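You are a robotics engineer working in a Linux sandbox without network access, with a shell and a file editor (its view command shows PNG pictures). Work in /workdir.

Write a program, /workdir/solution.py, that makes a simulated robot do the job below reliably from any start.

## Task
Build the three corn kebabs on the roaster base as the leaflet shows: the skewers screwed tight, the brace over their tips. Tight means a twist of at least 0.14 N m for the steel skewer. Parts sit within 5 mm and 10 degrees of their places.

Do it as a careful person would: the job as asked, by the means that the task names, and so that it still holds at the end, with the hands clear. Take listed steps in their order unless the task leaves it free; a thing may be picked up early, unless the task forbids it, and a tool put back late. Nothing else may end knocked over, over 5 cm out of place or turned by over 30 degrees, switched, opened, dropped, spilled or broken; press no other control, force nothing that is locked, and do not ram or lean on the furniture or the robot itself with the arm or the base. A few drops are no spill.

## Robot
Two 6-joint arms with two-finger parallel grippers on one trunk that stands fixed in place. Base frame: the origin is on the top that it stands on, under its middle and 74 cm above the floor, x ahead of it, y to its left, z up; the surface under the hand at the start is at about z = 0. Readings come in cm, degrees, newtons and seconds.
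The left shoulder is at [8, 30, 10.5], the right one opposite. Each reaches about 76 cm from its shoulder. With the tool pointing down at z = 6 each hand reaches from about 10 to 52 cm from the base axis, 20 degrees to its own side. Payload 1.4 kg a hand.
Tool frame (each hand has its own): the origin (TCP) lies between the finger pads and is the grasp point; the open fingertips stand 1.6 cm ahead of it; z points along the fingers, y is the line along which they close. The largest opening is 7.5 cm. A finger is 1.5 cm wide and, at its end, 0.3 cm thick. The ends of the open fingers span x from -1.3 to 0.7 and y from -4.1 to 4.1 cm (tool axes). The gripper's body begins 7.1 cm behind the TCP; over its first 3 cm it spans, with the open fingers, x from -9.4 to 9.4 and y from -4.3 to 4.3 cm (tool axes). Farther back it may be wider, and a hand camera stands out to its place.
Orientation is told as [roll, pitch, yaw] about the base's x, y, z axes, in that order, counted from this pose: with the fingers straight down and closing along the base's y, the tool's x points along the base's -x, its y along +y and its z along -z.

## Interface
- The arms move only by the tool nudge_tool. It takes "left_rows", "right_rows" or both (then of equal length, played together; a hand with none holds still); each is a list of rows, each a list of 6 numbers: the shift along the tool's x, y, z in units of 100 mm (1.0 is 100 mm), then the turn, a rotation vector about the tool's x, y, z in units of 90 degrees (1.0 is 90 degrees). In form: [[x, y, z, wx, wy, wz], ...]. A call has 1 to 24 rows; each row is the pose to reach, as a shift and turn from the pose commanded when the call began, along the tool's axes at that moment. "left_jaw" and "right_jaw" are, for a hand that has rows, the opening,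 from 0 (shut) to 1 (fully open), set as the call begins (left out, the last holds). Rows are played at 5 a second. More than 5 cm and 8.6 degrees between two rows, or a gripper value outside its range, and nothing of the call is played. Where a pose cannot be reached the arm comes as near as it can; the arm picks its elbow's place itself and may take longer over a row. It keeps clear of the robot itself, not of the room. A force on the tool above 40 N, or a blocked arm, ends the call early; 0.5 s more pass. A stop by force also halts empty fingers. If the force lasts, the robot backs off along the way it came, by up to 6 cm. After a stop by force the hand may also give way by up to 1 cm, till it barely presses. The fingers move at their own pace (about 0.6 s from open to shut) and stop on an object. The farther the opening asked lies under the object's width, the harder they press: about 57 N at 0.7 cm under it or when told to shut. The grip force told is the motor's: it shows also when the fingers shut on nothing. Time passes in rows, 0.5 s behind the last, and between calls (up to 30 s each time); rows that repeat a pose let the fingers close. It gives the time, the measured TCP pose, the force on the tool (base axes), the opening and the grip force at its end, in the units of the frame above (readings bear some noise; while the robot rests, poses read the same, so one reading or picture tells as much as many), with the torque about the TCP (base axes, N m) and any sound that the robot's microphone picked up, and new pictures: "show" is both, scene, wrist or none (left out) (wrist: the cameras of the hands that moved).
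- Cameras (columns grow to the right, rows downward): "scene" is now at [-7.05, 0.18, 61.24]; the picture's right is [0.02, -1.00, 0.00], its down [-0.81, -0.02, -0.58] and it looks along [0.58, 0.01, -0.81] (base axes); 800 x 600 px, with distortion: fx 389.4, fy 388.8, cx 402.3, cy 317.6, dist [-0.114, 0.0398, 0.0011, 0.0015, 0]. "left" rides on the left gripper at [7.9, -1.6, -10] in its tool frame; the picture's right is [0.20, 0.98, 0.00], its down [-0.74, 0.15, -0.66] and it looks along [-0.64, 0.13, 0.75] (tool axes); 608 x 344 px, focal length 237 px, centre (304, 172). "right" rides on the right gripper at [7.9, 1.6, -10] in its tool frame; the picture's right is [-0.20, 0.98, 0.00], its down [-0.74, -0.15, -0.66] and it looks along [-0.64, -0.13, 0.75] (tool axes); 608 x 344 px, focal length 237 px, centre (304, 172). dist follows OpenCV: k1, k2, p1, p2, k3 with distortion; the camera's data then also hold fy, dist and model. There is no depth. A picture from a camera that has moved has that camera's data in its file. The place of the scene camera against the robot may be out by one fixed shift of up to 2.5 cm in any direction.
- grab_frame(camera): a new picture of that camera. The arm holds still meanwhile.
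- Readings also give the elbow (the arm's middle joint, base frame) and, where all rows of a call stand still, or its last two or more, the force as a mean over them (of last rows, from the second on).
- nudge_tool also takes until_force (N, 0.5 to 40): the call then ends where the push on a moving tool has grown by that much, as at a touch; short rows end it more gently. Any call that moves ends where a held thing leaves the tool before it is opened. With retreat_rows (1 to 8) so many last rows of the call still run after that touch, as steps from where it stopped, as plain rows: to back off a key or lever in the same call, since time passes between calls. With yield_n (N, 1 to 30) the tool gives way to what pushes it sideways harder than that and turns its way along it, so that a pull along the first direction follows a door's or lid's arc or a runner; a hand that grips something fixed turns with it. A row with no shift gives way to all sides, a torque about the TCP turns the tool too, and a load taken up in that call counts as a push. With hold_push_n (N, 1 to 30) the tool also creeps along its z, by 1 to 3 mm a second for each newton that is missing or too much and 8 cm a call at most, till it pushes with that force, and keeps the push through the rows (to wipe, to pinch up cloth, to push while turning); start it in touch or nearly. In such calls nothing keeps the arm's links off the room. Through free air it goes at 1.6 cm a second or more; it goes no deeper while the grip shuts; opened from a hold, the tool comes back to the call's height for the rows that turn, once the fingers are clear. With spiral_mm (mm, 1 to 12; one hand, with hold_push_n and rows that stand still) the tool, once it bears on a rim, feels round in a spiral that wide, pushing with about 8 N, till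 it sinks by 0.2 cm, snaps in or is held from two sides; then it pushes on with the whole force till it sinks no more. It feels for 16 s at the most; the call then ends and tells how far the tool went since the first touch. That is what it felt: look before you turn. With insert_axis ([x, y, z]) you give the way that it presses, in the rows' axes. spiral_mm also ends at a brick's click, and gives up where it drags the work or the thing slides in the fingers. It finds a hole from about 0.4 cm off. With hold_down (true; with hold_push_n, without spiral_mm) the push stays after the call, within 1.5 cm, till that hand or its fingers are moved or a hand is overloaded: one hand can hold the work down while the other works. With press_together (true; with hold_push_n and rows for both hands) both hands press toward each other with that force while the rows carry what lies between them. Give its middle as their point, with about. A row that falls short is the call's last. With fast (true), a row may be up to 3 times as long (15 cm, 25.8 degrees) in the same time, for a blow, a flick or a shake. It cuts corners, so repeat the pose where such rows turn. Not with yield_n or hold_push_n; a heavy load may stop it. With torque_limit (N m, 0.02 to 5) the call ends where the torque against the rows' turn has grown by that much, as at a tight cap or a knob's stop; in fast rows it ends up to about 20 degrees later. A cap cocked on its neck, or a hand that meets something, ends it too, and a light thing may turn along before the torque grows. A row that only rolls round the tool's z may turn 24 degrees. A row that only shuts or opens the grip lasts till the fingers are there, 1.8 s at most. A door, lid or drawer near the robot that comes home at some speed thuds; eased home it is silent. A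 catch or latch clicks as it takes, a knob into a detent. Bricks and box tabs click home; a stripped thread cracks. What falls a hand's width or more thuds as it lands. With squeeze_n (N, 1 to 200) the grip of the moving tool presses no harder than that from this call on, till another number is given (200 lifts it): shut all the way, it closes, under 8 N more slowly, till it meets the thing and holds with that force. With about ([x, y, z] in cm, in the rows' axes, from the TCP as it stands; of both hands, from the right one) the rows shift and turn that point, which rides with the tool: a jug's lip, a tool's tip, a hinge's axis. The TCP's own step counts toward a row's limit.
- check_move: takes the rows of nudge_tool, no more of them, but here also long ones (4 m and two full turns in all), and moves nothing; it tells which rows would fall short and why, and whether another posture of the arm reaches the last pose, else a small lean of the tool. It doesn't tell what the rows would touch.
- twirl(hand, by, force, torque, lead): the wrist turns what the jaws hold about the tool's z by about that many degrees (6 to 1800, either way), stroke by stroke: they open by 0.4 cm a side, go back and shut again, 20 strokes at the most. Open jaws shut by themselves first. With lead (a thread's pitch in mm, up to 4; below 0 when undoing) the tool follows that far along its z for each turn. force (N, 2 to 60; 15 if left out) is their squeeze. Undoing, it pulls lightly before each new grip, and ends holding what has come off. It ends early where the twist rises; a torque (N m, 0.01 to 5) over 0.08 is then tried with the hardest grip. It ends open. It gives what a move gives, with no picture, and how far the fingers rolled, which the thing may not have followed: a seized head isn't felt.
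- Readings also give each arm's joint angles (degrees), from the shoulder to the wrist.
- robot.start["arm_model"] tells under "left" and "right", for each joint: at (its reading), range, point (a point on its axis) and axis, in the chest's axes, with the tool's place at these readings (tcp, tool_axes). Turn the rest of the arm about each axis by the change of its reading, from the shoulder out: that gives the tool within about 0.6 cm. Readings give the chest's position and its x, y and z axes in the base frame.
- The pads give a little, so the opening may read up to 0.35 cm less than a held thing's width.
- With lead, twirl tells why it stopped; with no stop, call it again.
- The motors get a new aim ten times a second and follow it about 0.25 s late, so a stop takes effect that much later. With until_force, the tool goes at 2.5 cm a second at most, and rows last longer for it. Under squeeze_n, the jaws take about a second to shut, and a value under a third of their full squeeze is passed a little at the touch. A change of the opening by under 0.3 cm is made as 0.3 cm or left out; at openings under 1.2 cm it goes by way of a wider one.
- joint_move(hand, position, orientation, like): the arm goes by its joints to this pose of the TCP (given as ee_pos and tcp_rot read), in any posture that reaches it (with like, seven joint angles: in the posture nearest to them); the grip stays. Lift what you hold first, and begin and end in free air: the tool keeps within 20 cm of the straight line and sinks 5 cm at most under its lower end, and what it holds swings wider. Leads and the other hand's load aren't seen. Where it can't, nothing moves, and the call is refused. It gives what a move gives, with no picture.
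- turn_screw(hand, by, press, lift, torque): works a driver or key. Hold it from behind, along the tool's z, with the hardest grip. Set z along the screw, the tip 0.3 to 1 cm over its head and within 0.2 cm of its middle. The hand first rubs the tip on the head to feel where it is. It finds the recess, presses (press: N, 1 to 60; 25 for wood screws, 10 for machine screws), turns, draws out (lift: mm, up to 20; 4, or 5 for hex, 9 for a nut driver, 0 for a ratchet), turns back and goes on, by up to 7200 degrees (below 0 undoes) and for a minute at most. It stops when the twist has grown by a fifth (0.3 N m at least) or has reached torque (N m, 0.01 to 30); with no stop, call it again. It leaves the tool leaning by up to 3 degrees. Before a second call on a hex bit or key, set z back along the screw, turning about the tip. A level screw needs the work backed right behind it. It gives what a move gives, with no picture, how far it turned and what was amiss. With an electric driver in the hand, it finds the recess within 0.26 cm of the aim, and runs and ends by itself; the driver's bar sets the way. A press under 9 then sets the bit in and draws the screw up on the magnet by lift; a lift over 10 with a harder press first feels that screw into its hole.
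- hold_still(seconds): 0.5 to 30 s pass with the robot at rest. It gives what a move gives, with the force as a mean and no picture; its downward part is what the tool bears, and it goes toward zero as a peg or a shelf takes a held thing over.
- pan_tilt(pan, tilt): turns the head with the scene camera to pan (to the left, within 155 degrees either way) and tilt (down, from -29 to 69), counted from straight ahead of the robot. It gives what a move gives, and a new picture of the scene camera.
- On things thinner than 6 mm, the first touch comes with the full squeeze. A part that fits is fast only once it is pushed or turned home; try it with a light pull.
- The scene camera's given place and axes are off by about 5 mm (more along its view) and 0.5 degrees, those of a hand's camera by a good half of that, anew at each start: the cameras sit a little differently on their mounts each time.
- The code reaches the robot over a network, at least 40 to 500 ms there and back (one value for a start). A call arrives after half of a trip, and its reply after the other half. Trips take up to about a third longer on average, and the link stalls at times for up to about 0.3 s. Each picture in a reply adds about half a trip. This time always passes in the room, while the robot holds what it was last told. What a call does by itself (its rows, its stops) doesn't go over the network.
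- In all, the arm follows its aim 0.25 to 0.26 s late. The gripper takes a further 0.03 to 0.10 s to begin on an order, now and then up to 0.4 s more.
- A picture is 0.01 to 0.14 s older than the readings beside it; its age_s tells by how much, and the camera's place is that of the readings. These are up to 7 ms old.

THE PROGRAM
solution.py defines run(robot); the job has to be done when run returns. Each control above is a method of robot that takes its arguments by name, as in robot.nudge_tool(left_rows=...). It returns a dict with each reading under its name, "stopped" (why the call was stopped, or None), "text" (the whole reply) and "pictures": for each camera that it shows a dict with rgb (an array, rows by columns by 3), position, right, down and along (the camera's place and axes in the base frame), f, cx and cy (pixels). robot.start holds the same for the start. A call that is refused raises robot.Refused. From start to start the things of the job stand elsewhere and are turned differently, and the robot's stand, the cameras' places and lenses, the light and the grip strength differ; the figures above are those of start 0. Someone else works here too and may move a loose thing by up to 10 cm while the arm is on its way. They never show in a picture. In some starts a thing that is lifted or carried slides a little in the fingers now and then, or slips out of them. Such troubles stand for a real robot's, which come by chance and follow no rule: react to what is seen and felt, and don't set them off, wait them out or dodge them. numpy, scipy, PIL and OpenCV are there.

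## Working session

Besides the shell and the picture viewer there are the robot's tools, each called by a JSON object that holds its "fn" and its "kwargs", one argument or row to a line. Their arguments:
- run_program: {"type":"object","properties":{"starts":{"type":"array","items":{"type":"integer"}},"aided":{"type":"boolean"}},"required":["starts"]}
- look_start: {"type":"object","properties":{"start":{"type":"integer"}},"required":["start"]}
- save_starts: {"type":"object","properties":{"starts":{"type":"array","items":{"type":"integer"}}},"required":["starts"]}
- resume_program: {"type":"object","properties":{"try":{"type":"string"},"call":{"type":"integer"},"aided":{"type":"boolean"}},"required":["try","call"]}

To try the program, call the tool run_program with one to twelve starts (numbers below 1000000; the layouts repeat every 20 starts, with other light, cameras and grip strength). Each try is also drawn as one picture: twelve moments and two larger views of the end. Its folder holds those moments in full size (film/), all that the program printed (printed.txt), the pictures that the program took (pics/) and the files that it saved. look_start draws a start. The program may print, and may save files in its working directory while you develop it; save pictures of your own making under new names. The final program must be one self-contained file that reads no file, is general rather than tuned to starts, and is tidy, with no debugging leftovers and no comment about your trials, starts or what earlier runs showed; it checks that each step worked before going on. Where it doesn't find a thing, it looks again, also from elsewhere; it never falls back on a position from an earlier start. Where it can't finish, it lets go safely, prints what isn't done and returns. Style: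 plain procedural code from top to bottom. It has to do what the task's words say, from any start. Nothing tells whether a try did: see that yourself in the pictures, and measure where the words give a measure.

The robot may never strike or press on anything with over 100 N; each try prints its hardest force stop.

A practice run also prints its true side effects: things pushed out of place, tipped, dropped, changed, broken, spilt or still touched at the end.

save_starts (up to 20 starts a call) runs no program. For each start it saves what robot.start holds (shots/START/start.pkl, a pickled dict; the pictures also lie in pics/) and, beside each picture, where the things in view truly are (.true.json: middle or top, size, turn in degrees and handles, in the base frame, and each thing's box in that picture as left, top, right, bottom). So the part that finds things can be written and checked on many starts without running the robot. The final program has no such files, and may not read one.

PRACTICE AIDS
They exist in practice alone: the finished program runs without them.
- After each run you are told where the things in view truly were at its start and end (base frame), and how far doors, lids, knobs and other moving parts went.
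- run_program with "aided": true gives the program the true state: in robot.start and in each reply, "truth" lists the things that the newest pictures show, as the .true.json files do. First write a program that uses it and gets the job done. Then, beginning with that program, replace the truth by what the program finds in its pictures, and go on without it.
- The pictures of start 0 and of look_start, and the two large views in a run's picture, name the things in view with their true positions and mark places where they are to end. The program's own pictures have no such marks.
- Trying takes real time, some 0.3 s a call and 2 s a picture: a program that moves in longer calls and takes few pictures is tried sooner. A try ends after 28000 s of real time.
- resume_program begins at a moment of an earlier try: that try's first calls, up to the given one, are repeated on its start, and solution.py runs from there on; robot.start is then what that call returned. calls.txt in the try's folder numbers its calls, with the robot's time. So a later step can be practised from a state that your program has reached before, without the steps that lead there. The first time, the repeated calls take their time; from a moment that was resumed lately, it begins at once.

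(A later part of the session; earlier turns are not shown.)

```bash
cd /workdir && cat src/f_find.py
```

```text
# ---------------------------------------------------------------- finding the parts

def on_table(points):
    return (points[..., 0] > 5) & (points[..., 0] < 65) & (abs(points[..., 1]) < 72)


def dark_dots(view):
    """The pixels of dark dots as big as a round's hole, with bright all round them."""
    if not hasattr(view, "dots"):
        bright = view.image.max(2).astype(np.float32)
        soft = cv2.GaussianBlur(bright, (0, 0), 1.0 if view.name == "scene" else 1.6)
        low = (soft == cv2.erode(soft, np.ones((5, 5)))) & (bright < 0.7 * cv2.dilate(bright, np.ones((13, 13))) - 5)
        pixels = np.argwhere(low & (view.free > 0))[:, ::-1].astype(float)
        places = at_height(view, pixels, 2.5)
        pixels, places = pixels[on_table(places)], places[on_table(places)]
        star = np.multiply.outer(np.linspace(0.35, 0.9, 6), [heading(a)[:2] for a in range(0, 360, 30)])
        scale = view.f / ((places - view.eye) @ view.axes[:, 2])
        view.dots = pixels
        if len(pixels):
            around = sample(bright, pixels[:, None, None] + scale[:, None, None, None] * star).max(1).min(1)
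            view.dots = pixels[sample(bright, pixels) < 0.68 * around - 5]
    return view.dots


def hole_places(views):
    """Where dark dots of the pictures meet at the height of a round, best first."""
    heights = np.arange(0.3, 4.4, 0.1)
    views = [view for view in views if len(dark_dots(view))]
    if not views:
        return np.zeros((0, 3))
    points = np.vstack([np.stack([at_height(view, view.dots, z) for z in heights], 1) for view in views])
    votes = -0.05 * abs(heights - 2.7)
    for view in views:
        gaps = KDTree(view.dots).query(project(view, points), distance_upper_bound=8)[0]
        votes = votes + np.exp(-0.5 * (gaps / 1.3) ** 2) * (0.5 if view.name == "scene" else 1)
    return peaks(points[np.arange(len(points)), votes.argmax(1)], votes.max(1), 1.2, 1.6, 50)


def peaks(points, scores, apart, least, most):
    """The best points, each some way from the better ones."""
    found = []
    while len(found) < most and scores.max() > least:
        found.append(points[scores.argmax()])
        scores = np.where(np.linalg.norm(points - found[-1], axis=1) < apart, -np.inf, scores)
    return found


def best_turn(views, pivot, curves, turns):
    """With which of the turns about a pivot these curves best lie along edges, and how well."""
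    points, tangents = np.vstack(curves), np.vstack([np.gradient(curve, axis=0) for curve in curves])
    points, tangents = pivot + points @ turns.transpose(0, 2, 1), tangents @ turns.transpose(0, 2, 1)
    scores = lie_along(views, points, tangents, 1.3)
    return turns[scores.argmax()], scores.max()


def has_colour(kind, rgb):
    """Whether these colours are those of the side of such a round."""
    red, green = np.moveaxis(np.log((rgb[..., :2] + 5) / (rgb[..., 1:] + 5)), -1, 0)
    glare = rgb[..., 1] > 235
    if kind == "corn":
        return (red > 0.05 - 0.1 * glare) & (red < 0.36) & (green > 0.5 + 0.5 * red - 0.25 * glare)
    return (red < 0.06) & (green > 0.35) & ~glare if kind == "zucchini" else red > 0.38


def colour_places(views, kind):
    """Where most pictures show the colour of such a round."""
    points = lattice((30, 0.6), (72, 0.6), 0) + [35, 0, 1.7]
    votes, seen = np.zeros(len(points)), np.zeros(len(points))
    for view in views:
        tinted = cv2.blur(has_colour(kind, view.image + np.float32(0)).astype(np.float32), (7, 7))
        visible = shows(view, points)
        votes, seen = votes + visible * sample(tinted, project(view, points)), seen + visible
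    return peaks(points, votes / (seen + 1), 3, 0.3, 12)


def coloured(kind, views, curves):
    """The share of a curve in each picture that has the colour of such a round: without, and with the white
    to which strong light bleaches corn."""
    rgb = np.vstack([sample(view.image, project(view, curve))[shows(view, curve)]
                     for view, curve in zip(views, curves)])
    tinted, bleached = has_colour(kind, rgb), (kind == "corn") & (rgb[:, 1] > 195) & (rgb[:, 0] < 1.08 * rgb[:, 1])
    return np.array([tinted.sum(), (tinted | bleached).sum()]) / (len(rgb) + 1)


def colour_contrast(views, kind, x):
    """How much more the side of a round at x has its colour than what lies about it, and how much that
    colour recurs farther out, as on a patterned cloth."""
    (radius, height), axis = ROUNDS[kind], axis_of(x)
    centre = x[:3] + axis * height / 2
    side = coloured(kind, views, [rim(centre, axis, radius, view.eye, "near")[3:-3] for view in views])
    around, beyond = (coloured(kind, views, [rim(centre, unit(view.eye - centre), radius + gap, view.eye)
                                             for view in views]) for gap in (1.3, 2.5))
    return max(side - around), beyond[0]


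def part_at(views, kind, x):
    """Fits a part to the pictures, beginning at the place x. A likeness above 1 tells that it is there."""
    spread = [0.3] * 3 + {"skewer": [2, 2, 0], "brace": [5, 5, 5]}.get(kind, [8, 8, 0])
    x, share = fit(views, SHAPES[kind], x, spread, (3, 2, 1.5, 1.5))
    if kind not in ROUNDS:
        return SimpleNamespace(kind=kind, x=x, merit=share, likeness=share / 0.5)
    colour, pattern = colour_contrast(views, kind, x)
    return SimpleNamespace(kind=kind, x=x, merit=share + colour / 3 - 0.7 * pattern,
                           likeness=min(share / 0.55, colour / 0.3))


def middle(part):
    return part.x[:3] + axis_of(part.x) * (ROUNDS[part.kind][1] / 2 if part.kind in ROUNDS else 1)


def underside(part):
    radius, height = {"skewer": (NUT_RADIUS, NUT_HEIGHT), "brace": (0, 0), **ROUNDS}[part.kind]
    axis = axis_of(part.x)
    return part.x[2] + min(0, height * axis[2]) - radius * norm(axis[:2])


def level(part):
    """A round that leans by less than a board's edge would make it lean lies flat."""
    if part.kind in ROUNDS and norm(part.x[3:5]) < 11:
        part.x = np.r_[middle(part) - ROUNDS[part.kind][1] / 2 * UP, 0, 0, 0]
    return part


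def add_best(parts, guesses, least=1.0):
    """Adds the best of the guesses, if it is good, rests on the table or a board, and nothing else lies there."""
    guesses = [guess for guess in guesses if guess.likeness > least and -0.6 < underside(guess) < BOARD + 0.5]
    if guesses:
        best = max(guesses, key=lambda guess: guess.merit)
        if all(norm(middle(best) - middle(part)) > 2.5 for part in parts + built()):
            parts.append(level(best))


def find_rounds(views, holes, parts):
    """Most rounds show their hole; those that do not are found by their colour."""
    turns = np.array([axes_of(x) for x in lattice(0, 0, 0, (40, 8), (40, 8), 0)])
    for hole in holes:
        near, guesses = nearest_views(views, hole, 6), []
        for kind, (radius, height) in ROUNDS.items():
            axes, score = best_turn(near, hole, [arc(min(radius, 2.15))], turns)
            if score > 0.2:
                guesses.append(part_at(near, kind, place_of(hole - height * axes[:, 2], axes)))
        add_best(parts, guesses)
    offsets = lattice((1.5, 0.25), (1.5, 0.25), (0.75, 0.25), 0, 0, 0)
    leans = np.c_[np.zeros((23, 3)), np.vstack([np.zeros(3), arc(28, 0, 324, 10), arc(90, 0, 165, 12)])]
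    for kind, (radius, height) in ROUNDS.items():
        for point in colour_places(views, kind) if missing(parts, kind, 0.85) else []:
            if all(norm(point - middle(part)) > 3.2 for part in parts):
                near = nearest_views(views, point, 6)
                tries = [search(near, SHAPES[kind], x + np.r_[point - axis_of(x) * height / 2, 0, 0, 0], offsets)
                         for x in leans]
                add_best(parts, [part_at(near, kind, max(tries, key=lambda found: found[1])[0])], 0.9)


def find_brace(views, holes, parts):
    """Any hole that is not a round's may be one of the brace's three."""
    turns = np.array([axes_of(x) for x in lattice(0, 0, 0, (16, 8), (16, 8), (178, 4))])
    curves, guesses = [curve - [STUD_CIRCLE, 0, PLATE] for curve in BRACE_PLATE], []
    for hole in [hole for hole in holes if all(norm(hole - middle(part)) > 2 for part in parts)][:16]:
        axes, score = best_turn(nearest_views(views, hole, 6), hole, curves, turns)
        if score > 0.12:
            x = place_of(hole - axes @ [STUD_CIRCLE, 0, PLATE], axes)
            guesses.append(part_at(nearest_views(views, x[:3]), "brace", x))
    add_best(parts, guesses)


def find_skewers(views, parts):
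    """Skewers that stand show as upright lines in all pictures."""
    feet = lattice((30, 0.3), (66, 0.3), 0) + [35, 0, 0]
    votes, seen = np.zeros(len(feet)), np.zeros(len(feet))
    for view in views:
        visible = shows(view, feet + 5 * UP)
        if visible.any():
            votes[visible] += lie_along([view], feet[visible, None] + np.outer([4.5, 7, 9.5, 12], UP), UP, 2)
        seen += visible
    for foot in peaks(feet, votes / (seen + 3), 2, 0.12, 10):
        near = nearest_views(views, foot + 4 * UP)
        x, _ = search(near, rod_shape, np.r_[foot, 0, 0, 0], lattice((0.5, 0.1), (0.5, 0.1), 0, 0, 0, 0))
        add_best(parts, [part_at(near, "skewer", np.r_[x[:2], height, 0, 0, 0]) for height in (0, BOARD)])


def thin_lines(view):
    """The picture with nothing left in it but thin lines and specks."""
    bright = cv2.morphologyEx(view.image, cv2.MORPH_TOPHAT, np.ones((9, 9)))
    dark = cv2.morphologyEx(view.image, cv2.MORPH_BLACKHAT, np.ones((9, 9)))
    return variant(view, image=np.maximum(bright, dark))


def low_lines(views):
    """The middles and directions of thin straight things just above the table, best first.
    The ends of each straight edge in a picture are put at the heights at which the other pictures agree."""
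    heights = (lattice((1.2, 0.3), (1.2, 0.3), 0) + 1.6)[:, :2]
    pieces = []
    for view in views:
        found = cv2.createLineSegmentDetector().detect(cv2.cvtColor(view.image, cv2.COLOR_RGB2GRAY))[0]
        for pixels in np.reshape(() if found is None else found, (-1, 2, 2)):
            ends = at_height(view, pixels, 1.6)
            if 4 < norm(ends[1] - ends[0]) < 12 and on_table(ends).all() and shows(view, ends).all():
                pieces.append(at_height(view, pixels, heights[..., None]))
    if not pieces:
        return []
    starts, ends = np.moveaxis(pieces, 2, 0)
    votes, seen = np.zeros(starts.shape[:2]), np.zeros(len(starts))
    for view in views:
        visible = shows(view, (starts + ends).mean(1) / 2)
        if visible.any():
            points = np.linspace(starts[visible], ends[visible], 6, axis=2)
            votes[visible] += lie_along([thin_lines(view)], points, unit(ends - starts)[visible, :, None], 1.5)
        seen += visible
    best = np.arange(len(votes)), votes.argmax(1)
    directions = unit(ends - starts)[best]
    lines = np.c_[(starts + ends)[best] / 2, 5 * directions * np.sign(directions[:, 1:2])]
    return [(row[:3], row[3:] / 5) for row in peaks(lines, votes[best] / (seen + 3), 2.5, 0.15, 24)]


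def find_fallen(views, parts):
    """Skewers that lie are thin lines with a nut at one end."""
    guesses = []
    for point, direction in low_lines(views):
        near, slides = nearest_views(views, point), np.outer(np.arange(-0.75, 0.8, 0.15), np.r_[direction, 0, 0, 0])
        tries = [search(near, skewer_shape, place_along(point - back * axis, axis), slides, 1.5)
                 for axis in (direction, -direction) for back in np.arange(4, 12, 1.5)]
        for x, _ in sorted(tries, key=lambda found: -found[1])[:2]:
            x, _ = search(near, skewer_shape, x, lattice(*[(0.45, 0.15)] * 3, (3, 3), (3, 3), 0), 1.5)
            guesses.append(part_at(near, "skewer", x))
    S.gl = guesses  #dev
    for guess in sorted(guesses, key=lambda guess: -guess.merit):
        if missing(parts, "skewer", guess.merit):
            add_best(parts, [guess])


def wanted(kind):
    """How many parts of this kind the job still needs."""
    return PARTS.count(kind) - sum(stack.count(kind) for stack in S.stacks)


def missing(parts, kind, merit):
    """Whether too few of these parts are better than this."""
    return sum(part.kind == kind and part.merit > merit for part in parts) < wanted(kind)


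def find_parts(views):
    """The loose parts: of all that looks like one, as many of the best as the job still needs."""
    parts, holes = [], hole_places(views)
    find_skewers(views, parts)
    find_rounds(views, holes, parts)
    find_brace(views, holes, parts)
    for known in S.loose:
        add_best(parts, [part_at(nearest_views(views, middle(known), 6), known.kind, known.x)])
    if missing(parts, "skewer", 0.6):
        find_fallen(views, parts)
    parts.sort(key=lambda part: -part.merit)
    S.cands = parts  #dev
    return [part for kind in SHAPES for part in [part for part in parts if part.kind == kind][:wanted(kind)]]


def find_base(views):
    """The big dark dish, or None."""
    middles, ring = lattice((22, 0.8), (36, 0.8), 0) + [36, 0, RIM_TOP], arc(9.7)
    scores = lie_along(views, middles[:, None] + ring, np.cross(UP, ring), 2.5)
    guesses = []
    for point in peaks(middles, scores, 4, 0, 3):
        near = nearest_views(views, point, 10)
        x, _ = search(near, lambda x, view: base_shape(x, view)[:2], np.r_[point[:2], np.zeros(4)],
                      lattice((0.8, 0.1), (0.8, 0.1), 0, 0, 0, 0))
        marks = [foot + (np.linspace((stack_top(stack) + 1) * UP, 14.5 * UP, 24) if stack else arc(1.4) + BOSS_TOP * UP)
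                 for foot, stack in zip(studs(np.zeros(6)), S.stacks)]
        yaws = np.arange(-60, 60, 1.5) + (0 if S.base is None else S.base[5])
        axes, _ = best_turn(near, x[:3], marks, np.array([about(2, yaw) for yaw in yaws]))
        guesses.append(fit(near, base_shape, place_of(x[:3], axes), [0.3, 0.3, 0.1, 0, 0, 3]))
    x, share = max(guesses, key=lambda guess: guess[1], default=(None, 0))
    S.share = [g[1] for g in guesses]  #dev
    return x if share > 0.3 else None


def find_leaflet(views):
    """Balls that fill the leaflet, which is the steep plane on which most of the spots above the table lie."""
    spots, chance = S.spots[S.spots[:, 2] > 2], np.random.default_rng(0)
    corners = spots[chance.integers(len(spots), size=(500, 3))]
    normals = unit(np.cross(corners[:, 1] - corners[:, 0], corners[:, 2] - corners[:, 0]))
    on_plane = abs(np.einsum("nij,nj->ni", spots - corners[:, :1], normals)) < 0.3
    spots = spots[on_plane[(on_plane.sum(1) * (abs(abs(normals[:, 2]) - 0.4) < 0.35)).argmax()]]
    normal = np.linalg.svd(spots - spots.mean(0), full_matrices=False)[2][2]
    normal *= np.sign(normal[2])
    across = unit(np.cross(UP, normal))
    slope, spread = np.cross(normal, across), (spots - spots.mean(0)) @ across
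    windows = abs(spread - np.arange(-20, 20, 0.5)[:, None]) < 21
    spread = spread[windows[windows.sum(1).argmax()]]
    foot = spots.mean(0) - slope * spots[:, 2].mean() / slope[2] + across * (spread.min() + spread.max()) / 2

    def sides(x, view):
        return [foot + (x[0] + side) * across + np.linspace(2 * slope, 28 * slope, 20) for side in (21, -21)]

    x, _ = search(views, sides, [0], lattice((5, 0.1)), 1.5)
    grid = lattice((20, 2), (16, 2), 0) + [x[0], 16, -1.4]
    return balls(foot + grid @ [across, slope, normal], 2.0)


def find_board(views, side):
    """The middle, yaw and half sides of the cutting board on this side of the base."""
    sizes = np.array([13.0, 12.0])
    corners = np.array([[1, 1], [-1, 1], [-1, -1], [1, -1], [1, 1]])

    def shape(x, view=None):
        points = np.c_[corners * x[3:5], np.zeros(5)] @ about(2, x[2]).T + [x[0], x[1], BOARD]
        return [np.linspace(a, b, 18)[1:-1] for a, b in zip(points, points[1:])]

    middles = lattice((12, 1), (12, 1), 0) + S.base[:3] + [0, 27 * side, 0]
    near, scores = nearest_views(views, middles.mean(0), 10), []
    for yaw in range(-20, 21, 4):
        curves = shape(np.r_[0, 0, yaw, sizes])
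        tangents = np.vstack([np.gradient(curve, axis=0) for curve in curves])
        scores.append(lie_along(near, middles[:, None] + np.vstack(curves), tangents, 4))
    yaw, best = np.unravel_index(np.argmax(scores), np.shape(scores))
    offsets = lattice((1, 0.5), (1, 0.5), (3, 1), (1, 0.5), (1, 0.5))
    x, _ = search(near, shape, np.r_[middles[best, :2], 4 * yaw - 20, sizes], offsets, 2.5)
    return fit(near, shape, x, [0.5, 0.5, 2, 0.3, 0.3], (6, 4, 3, 2))[0]


def map_parts(views):
    """Finds the loose parts. Crowds of spots above the table that belong to no known thing are clutter."""
    S.loose = find_parts(views)
    known = np.vstack([S.fixed, base_balls()] + [balls_of(part) for part in S.loose])
    S.spots = S.spots[(S.spots[:, 2] > 1.7) & ((cdist(S.spots, known[:, :3]) - known[:, 3]).min(1) > 2)]
    S.clutter = balls(S.spots[(cdist(S.spots, S.spots) < 4).sum(1) > 3], 1.8)


def map_table(views):
    """Finds all that stands on the table; tells whether the base is among it."""
    S.base = find_base(views)
    if S.base is None:
        return False
    S.boards = [find_board(views, side) for side in (1, -1)]
    S.fixed = find_leaflet([view for view in views if view.name == "scene"])
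    map_parts(views)
    pins = balls([part.x[:3] for part in S.loose if part.kind == "skewer"], 0.7)
    S.fixed = np.vstack([S.fixed, pins])
    return True
```

```bash
cd /workdir && cat src/j_act.py src/z_run.py
```

```text
# ---------------------------------------------------------------- seeing what a hand holds
# A slip is how a held part has moved since it was gripped: shifted across the fingers, along their
# closing line and along its own axis, and turned about these three through the pads.

SLIP_SPREAD = np.array([0.05, 0.08, 1, 2, 10, 3])


def hole_shows(view, kind, x):
    """Up to 0.2, by how much darker than its surroundings the picture is where a round at x has its hole."""
    if kind not in ROUNDS:
        return 0.0
    axis = axis_of(x)
    face = x[:3] + axis * ROUNDS[kind][1] * ((view.eye - x[:3]) @ axis > 0)
    bright = sample(view.image, project(view, np.vstack([face, rim(face, axis, 0.85, view.eye, count=4)]))).max(1)
    return 0.7 * float(np.clip(1 - bright[0] / (bright[1:].min() + 1), 0, 0.3))


def sight(view, kind, x, reach=0.5):
    """The place of a part that stands at about x, as one picture has it; None if it is not there."""
    found, _ = search([view], SHAPES[kind], x, lattice((reach, 0.1), (reach, 0.1), 0, 0, 0, 0))
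    lean = 1 if kind == "skewer" else 2
    found, share = fit([view], SHAPES[kind], found, [0.2, 0.2, 0.02, lean, lean, 3 * (kind == "brace")], (3, 2, 1.5))
    note("    sight", kind, "n", S.robot.n, found - x, "share", share, hole_shows(view, kind, found), true_of(kind, found))  #dev
    show([view], SHAPES[kind], found)  #dev
    return found if share + hole_shows(view, kind, found) > (0.58 if kind in ROUNDS and not lies(x) else 0.5) else None


def holds(hand):
    return S.held[hand] is not None and opening(hand) > max(S.held[hand].girth - 1.2, 0.2)


def held_place(hand, slip):
    """The place of the held part if it has slipped so."""
    (point, axes), (offset, tool) = pose(hand), S.held[hand].gripped
    own, pad = axes @ tool.T, point + axes @ PAD
    frame = np.transpose([np.cross(axes[:, 1], own[:, 2]), axes[:, 1], own[:, 2]])
    swing = turn(frame @ slip[3:6])
    return place_of(pad + swing @ (point - own @ offset - pad + frame @ slip[:3]), swing @ own)


def grasp_on(hand, x):
    point, axes = pose(hand)
    return axes_of(x).T @ (point - x[:3]), axes_of(x).T @ axes


def on_held(view, part):
    """The picture for fitting the held part. In its own hand's picture a round lies in front of the fingers."""
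    in_front = view.name != "scene" and part.kind in ROUNDS
    return variant(view, free=view.frame if in_front else view.free, of_base=False)


def round_held(view, part, x):
    """The picture without the held part."""
    view, spheres = variant(view, of_base=True), balls_of(SimpleNamespace(kind=part.kind, x=x))
    for centre, radius in zip(spheres[:, :3], spheres[:, 3]):
        hide(view, rim(centre, view.axes[:, 2], radius + 0.25, view.eye + UP))
    return view


def fit_slip(hand, view, slides):
    """The slip that best fits a picture if the part has slid by about one of these lengths, and the share that fits."""
    part = S.held[hand]

    def shape(slip, view):
        return SHAPES[part.kind](held_place(hand, slip), view)

    offsets = lattice(0, 0, (0.3, 0.06), 0, (3, 0.75), 0)
    tries = [search([view], shape, np.r_[part.slip[:2], slide, 0, angle, 0], offsets, 1.5)
             for slide in slides for angle in range(-24, 25, 6)]
    guesses = [part.slip, np.zeros(6)] + [guess for guess, _ in sorted(tries, key=lambda found: -found[1])[:3]]
    fits = [fit([view], shape, guess, SLIP_SPREAD, prior=np.zeros(6)) for guess in guesses]
    scores = [share + hole_shows(view, part.kind, held_place(hand, slip)) - 0.1 * min(abs(slip[2] - part.slip[2]), 0.6)
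              for slip, share in fits]
    show([view], shape, fits[np.argmax(scores)][0])  #dev
    return fits[np.argmax(scores)]


def see_held(hand, view):
    """Measures how the held part sits in the fingers; gives its place. A skewer can slide a long way."""
    part = S.held[hand]
    if not holds(hand):
        raise Trouble(f"the {part.kind} has slipped out of the fingers")
    view = on_held(view, part)
    fits = [fit_slip(hand, view, np.arange(-2.4, 1, 0.6) + part.slip[2] / 2)]
    if part.kind == "skewer" and fits[0][1] < 0.5:
        fits.append(fit_slip(hand, view, np.arange(-9, -2, 0.6)))
    part.slip = max(fits, key=lambda found: found[1])[0]
    x = held_place(hand, part.slip)
    note("    held", part.kind, "n", S.robot.n, "slip", part.slip, "share", max(f[1] for f in fits), "at", x, true_of(part.kind, x))  #dev
    part.grasp = grasp_on(hand, x)
    return x


def follow_base(views, guess):
    """Takes a new place of the base if the pictures clearly have it there rather than at the old one."""
    _, before = fit(views, base_shape, S.base, [0.05, 0.05, 0, 0, 0, 0.4], (1.5, 1.5))
    base, share = fit(views, base_shape, np.r_[guess[:2], S.base[2:5], guess[5]], [0.3, 0.3, 0, 0, 0, 3])
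    note("    base", base - S.base, before, share)  #dev
    if share > max(before + 0.17, 0.35) and norm(studs(base) - studs(S.base)) > 0.55:
        note("    BASE MOVED")  #dev
        S.base = base
    elif max(before, share - 0.1) < 0.2:
        raise Trouble("the base is not where it was")


def see_site(hand, k):
    """The held part's place, and the top and yaw of its site as the arm's readings have them.
    The pictures of hand and head are fitted together; if the base has shifted, that is noted."""
    part, wrist, scene = S.held[hand], look(hand), look("scene")
    x = see_held(hand, wrist)
    views = [on_held(wrist, part), on_held(scene, part), round_held(wrist, part, x), round_held(scene, part, x)]
    base, _ = search(views[2:], base_shape, S.base, lattice((1.2, 0.2), (1.2, 0.2), 0, 0, 0, (8, 2)), 1.5)
    follow_base(views[2:], base)

    def shape(p, view):
        stray, shift = np.r_[p[6:9], 0, 0, 0], np.r_[p[9:11], 0, 0, 0, p[11]]
        if view.of_base:
            return base_shape(S.base + shift - stray * (view.name == hand), view)
        return SHAPES[part.kind](held_place(hand, p) + stray * (view.name != hand), view)

    p, _ = fit(views, shape, np.r_[part.slip, np.zeros(6)], np.r_[SLIP_SPREAD, [0.1] * 5, 0.7], prior=np.zeros(12))
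    shares = [fit([view], shape, p, np.eye(12)[0] * 1e-3, (1.5,))[1] for view in views]  #dev
    x = held_place(hand, p)
    part.slip, part.grasp = p[:6], grasp_on(hand, x)
    top = S.base[:3] + np.r_[p[9:11], 0] - p[6:9] + about(2, p[11]) @ (site_for(part.kind, k).top - S.base[:3])
    note("    site", p, "shares", np.array(shares), "off", x[:3] - top)  #dev
    show(views, shape, p)  #dev
    return x, top, S.base[5] + p[11]


# ---------------------------------------------------------------- taking parts and putting them on

SQUEEZE = {"skewer": 200, "brace": 40, **{kind: 6 for kind in ROUNDS}}
LOW_HOVER = 0.45
AIMS = [(0, 0), (-0.2, 0.22), (-0.2, -0.22), (-0.3, 0), (0.15, 0.25), (0.15, -0.25), (0.3, 0)]  # outward and sideways
PRESS = 1.0  # how far below a site's top a part is sent; the soft arm turns that into a light push


def bring(hand, point, axes, **options):
    """Takes the held part along a straight line to a pose."""
    offset, tool = S.held[hand].grasp
    return move(hand, point + axes @ offset, axes @ tool, **options)


def take(pick):
    """Grips a part and lifts it."""
    hand, part = pick.hand, pick.part
    note("take", part.kind, hand, pick.x, "pitch", round(np.degrees(np.arccos(-pick.grasp[1][2, 2]))), "n", S.robot.n, "t", S.reply["time"])  #dev
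    travel(hand, pick.entry, pick.width)
    x = sight(look(hand), part.kind, pick.x)
    S.failed.append(pick.q)
    if x is None:
        raise Trouble(f"the {part.kind} is not where it was")
    axes = axes_of(np.r_[pick.x[:5], x[5]])
    point = x[:3] + axes @ pick.grasp[0]
    stopped = move(hand, point + 0.7 * unit(goal(hand)[0] - point), axes @ pick.grasp[1], step=1.2)
    stopped = stopped or move(hand, point, step=1)
    if stopped or norm(pose(hand)[0] - point) > 0.9:
        raise Trouble(f"the {hand} hand is held up on its way to the {part.kind}")
    settle(hand, 0.13)
    width, part.girth = grip(hand, 0, SQUEEZE[part.kind], 8), girth(part.kind, pick.grasp)
    note("    width", width)  #dev
    if not max(part.girth - 0.6, 0.15) < width < part.girth + 0.4:
        raise Trouble(f"the fingers have not got the {part.kind}")
    S.failed.pop()
    S.held[hand], S.loose = part, [other for other in S.loose if other is not part]
    across = pose(hand)[1][:, 1]
    centring = across * (across @ (pose(hand)[0] - point))
    part.slip, part.gripped = np.zeros(6), grasp_on(hand, x + np.r_[centring, 0, 0, 0])
    see_held(hand, look(hand))
    move(hand, goal(hand)[0] + LIFT * UP, step=1)
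    see_held(hand, look(hand))


def line_up(hand, k, aim):
    """Brings the held part to just over its site, off by the aim; gives the site's top.
    A nut that touches its stud slides outward as the wrist gives way, so it starts a little inward."""
    inward = 0.2 * (S.held[hand].kind == "skewer")
    hover = about(2, bearing(pose(hand)[1][:, 2])) @ [aim[0] - inward, aim[1], LOW_HOVER]
    for count in range(4):
        x, top, yaw = see_site(hand, k)
        axes = about(2, x[5] + (wrap(yaw - x[5], 120) if S.held[hand].kind == "brace" else 0))
        miss = x[:3] - top - hover
        if count and norm(miss * [1, 1, 0.4]) < 0.15 and norm(turn_of(axes.T @ axes_of(x))) < 1.5:
            break
        if miss[2] < -0.2 or miss[2] < 0.6 and norm(miss[:2]) > 0.6:
            move(hand, goal(hand)[0] + (HOVER - LOW_HOVER - miss[2]) * UP, step=1)
        bring(hand, top + hover, axes, step=0.8)
        offset, tool = S.held[hand].grasp
        settle(hand, 0.1, -tool.T @ offset)
    return top


def depth(hand, top):
    return top[2] - held_place(hand, S.held[hand].slip)[2]


def has_sunk(hand, top):
    """Whether the held part has gone onto its site, by the readings and by a picture."""
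    note("    press", held_place(hand, S.held[hand].slip)[:3] - top, force(hand))  #dev
    if depth(hand, top) < 0.55:
        return False
    miss = see_held(hand, look(hand))[:3] - top
    return miss[2] < -0.5 and norm(miss[:2]) < 0.7


def feel_in(hand, top):
    """Presses the held part lightly on its site; if it only begins to go on, it is moved round in growing circles."""
    move(hand, goal(hand)[0] - (LOW_HOVER + PRESS) * UP, step=0.4)
    (centre, axes), radii = goal(hand), (0.05, 0.17, 0.27, 0.35)
    if has_sunk(hand, top):
        return True
    for inner, outer in zip(radii, radii[1:]) if depth(hand, top) > 0.2 else ():
        points = centre + np.linspace(inner, outer, 17)[:, None] * arc(1, 0, 360, 17)
        follow(hand, [joints_for(hand, point, axes) for point in points], step=0.22)
        if has_sunk(hand, top):
            move(hand, centre, step=0.3)
            return True
    move(hand, centre + (PRESS + HOVER) * UP, step=0.8)
    return False


def let_go(hand):
    grip(hand, S.held[hand].girth + 1.2, rows=3)
    S.held[hand] = None


def leave(hand):
    """Draws the open hand away."""
    way_out = way_in(hand, S.goal[hand], opening(hand), obstacles(hand))
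    if way_out is None:
        note("    no way out")  #dev
        follow(hand, rising(hand, *goal(hand), goal(hand)[0][2] + 5), step=1.2)
    else:
        move(hand, *true_pose(hand, way_out), step=1.5)


def mount(hand, k):
    """Puts the held part on at stud k."""
    part = S.held[hand]
    site = site_for(part.kind, k)
    plan = plan_mount(hand, part.kind, part.grasp, site)
    if plan is None:
        raise Trouble(f"the {part.kind} cannot be put on as it is held")
    note("mount", part.kind, k, site.top, "low", plan.low, "n", S.robot.n)  #dev
    hovers = [posture(hand, site.top + height * UP, plan.axes, part.grasp) for height in (3, 2.2, HOVER)]
    travel(hand, next(q for q in hovers if joint_room(q) > 2))
    if not any(feel_in(hand, line_up(hand, k, aim)) for aim in AIMS):
        raise Trouble(f"the {part.kind} does not go on")
    if part.kind != "skewer":
        move(hand, goal(hand)[0] - (site.top[2] - PRESS - plan.low) * UP, step=0.8)
    note("    low", held_place(hand, part.slip), force(hand))  #dev
    x = seat(part.kind, k, S.stacks[k]) + np.r_[0.25 * (part.kind == "skewer") * UP, 0, 0, 0]
    S.stacks[k] = S.stacks[k] + [part.kind]
    let_go(hand)
    seen = sight(look(hand), part.kind, x) is not None
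    leave(hand)
    if not seen and sight(look(hand), part.kind, x) is None:
        raise Trouble(f"the {part.kind} is not seen in its place")


def put_down(hand, x):
    part = S.held[hand]
    note("put down", part.kind, x, "n", S.robot.n)  #dev
    travel(hand, posture(hand, x[:3] + 4 * UP, axes_of(x), part.grasp))
    see_held(hand, look(hand))
    if not can_put(hand, part, part.grasp, x, obstacles(hand), -0.4):
        raise Trouble(f"the {part.kind} has slid in the fingers")
    bring(hand, x[:3] + 0.6 * UP, axes_of(x), step=1.2)
    settle(hand, 0.15)
    bring(hand, x[:3] - 0.1 * UP, axes_of(x), step=0.5)
    part.x = x
    S.loose.append(part)
    let_go(hand)
    leave(hand)
    found = sight(look(hand), part.kind, x, 1.0)
    part.x = x if found is None else found


def fetch(kind, k):
    """Takes a part of this kind so that it can go on at stud k, if need be by way of a free spot; gives the hand.
    One that has fallen into the dish comes first, before the stacks grow round it."""
    site = site_for(kind, k)
    parts = sorted([part for part in S.loose if part.kind == kind], key=lambda part: norm(part.x[:3] - S.base[:3]))
    for _ in range(3):
        in_dish = [part for part in parts if norm(part.x[:2] - S.base[:2]) < BASE_RADIUS]
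        plan = next(plans_for(in_dish, site), None) or next(plans_for(parts, site), None)
        if plan is None:
            break
        pick, x = plan
        take(pick)
        if x is None:
            return pick.hand
        put_down(pick.hand, x)
    raise Trouble(f"no {kind} is found within reach")


# ---------------------------------------------------------------- screwing a skewer tight

def turn_skewer(plan, degrees, squeeze, **options):
    """Turns a skewer clockwise stroke by stroke, by so many degrees or till the twist has stopped two
    strokes in a row; tells whether it has."""
    hand, path, stops = plan.hand, plan.path, 0
    note("turn", hand, plan.yaws[[0, -1]], "n", S.robot.n, "t", S.reply["time"])  #dev
    travel(hand, plan.entry, plan.width + PLAY)
    move(hand, *true_pose(hand, path[plan.door]), step=1.2)
    at = plan.door
    while degrees > 0 and stops < 2:
        follow(hand, path[at::-1])
        settle(hand, 0.12)
        if abs(grip(hand, 0, squeeze, 5) - plan.width) > 0.3:
            note("    width", opening(hand))  #dev
            raise Trouble("the fingers have not got the skewer")
        held = opening(hand)  #dev
        stopped = follow(hand, path, **options)
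        if stopped and "torque" not in stopped:
            raise Trouble(f"the {hand} hand was stopped in turning the skewer: {stopped}")
        stops, degrees = stops + 1 if stopped else 0, degrees - 5 * (len(path) - 1)
        at = int(np.argmin([norm(q - S.goal[hand]) for q in path]))
        note("    stroke", held, bool(stopped), 5 * at, torque(hand), force(hand))  #dev
        grip(hand, plan.width + PLAY, rows=2)
    follow(hand, path[at:plan.door] + path[at:plan.door:-1] + [path[plan.door]])
    move(hand, *true_pose(hand, plan.entry), step=1.5)
    return stops == 2


def screw(k):
    """Spins the skewer down by its rod, then tightens it by its nut."""
    foot = seat("skewer", k, [])[:3]
    spin = plan_strokes(foot, 11, (0, 15, 30), 2 * ROD, 40)
    tighten = plan_strokes(foot, 1.55, (-22, -30), 2 * NUT_RADIUS - 0.1, 20)
    if spin is None or tighten is None:
        raise Trouble("there is no room for turning the skewer")
    turn_skewer(spin, 1150, 30, step=2)
    if not turn_skewer(tighten, 1300, 40, step=0.5, torque_limit=0.2):
        raise Trouble("the skewer does not get tight")
    rest(tighten.hand)

# ---------------------------------------------------------------- the job

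def clear_hands():
    """Sets down what a hand still holds, and takes both hands to rest."""
    for hand in HANDS:
        part = S.held[hand]
        if holds(hand):
            see_held(hand, look(hand))
            places = (x for above in (0, 0.8) for spot in islice(free_spots(part), 60)
                      for x in plan_put(hand, part, part.grasp, spot + above * UP))
            x = next(places, None)
            if x is None:
                raise Trouble(f"there is no place to set the {part.kind} down")
            put_down(hand, x)
        elif distance(S.goal[hand], stance(hand, *REST)) > 1:
            S.held[hand] = None
            grip(hand, opening(hand) + 1, rows=3)
            leave(hand)
        rest(hand)


def take_stock(kind, k, below):
    """Finds the base and the loose parts anew, and whether the part that was being put on is on."""
    views = survey_again()
    S.stacks[k] = below
    guess = find_base(views)
    guess = S.base if guess is None else guess
    follow_base(nearest_views(views, guess[:3] + RIM_TOP * UP, 10), guess)
    x = seat(kind, k, below)
    found = part_at(nearest_views(views, x[:3] + UP), kind, x)
    note("stock", kind, found.x - x, found.likeness, S.base)  #dev
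    if found.likeness > 0.95 and norm(found.x[:3] - x[:3]) < 0.6:
        S.stacks[k] = below + [kind]
    map_parts(views)
    note("    loose", [(part.kind, part.x) for part in S.loose])  #dev


def put_on(kind, k):
    """Puts a part on at stud k; after any trouble it looks over the table and begins again."""
    below = S.stacks[k]
    for attempt in range(8):
        try:
            if attempt:
                clear_hands()
                take_stock(kind, k, below)
            if S.stacks[k] == below:
                mount(fetch(kind, k), k)
            if kind == "skewer":
                screw(k)
            return
        except (Trouble, S.robot.Refused) as trouble:
            note("TROUBLE", trouble, "n", S.robot.n, "t", S.reply["time"])  #dev
            last = trouble
    raise Trouble(last)


def learn_table():
    """Calibrates the robot and finds all things, from a second survey if the first one does not do."""
    for _ in range(2):
        views = survey()
        if calibrate(views) and map_table(views):
            return
    raise Trouble("the pictures do not tell where the roaster base is")


def run(robot):
    begin(robot)
    left = list(PARTS)
    try:
        learn_table()
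        order = cycle(np.argsort(-np.linalg.norm(studs(S.base) - shoulder("right"), axis=1)))
        while left:
            put_on(left[0], next(order))
            left.pop(0)
    except (Trouble, robot.Refused) as trouble:
        print(f"Not done, because {trouble}. Still to be put on: {', '.join(left)}.")
    try:
        clear_hands()
    except (Trouble, robot.Refused) as trouble:
        print(f"The hands are not back at rest, because {trouble}.")
    note("DONE t", S.reply["time"], left)  #dev
```

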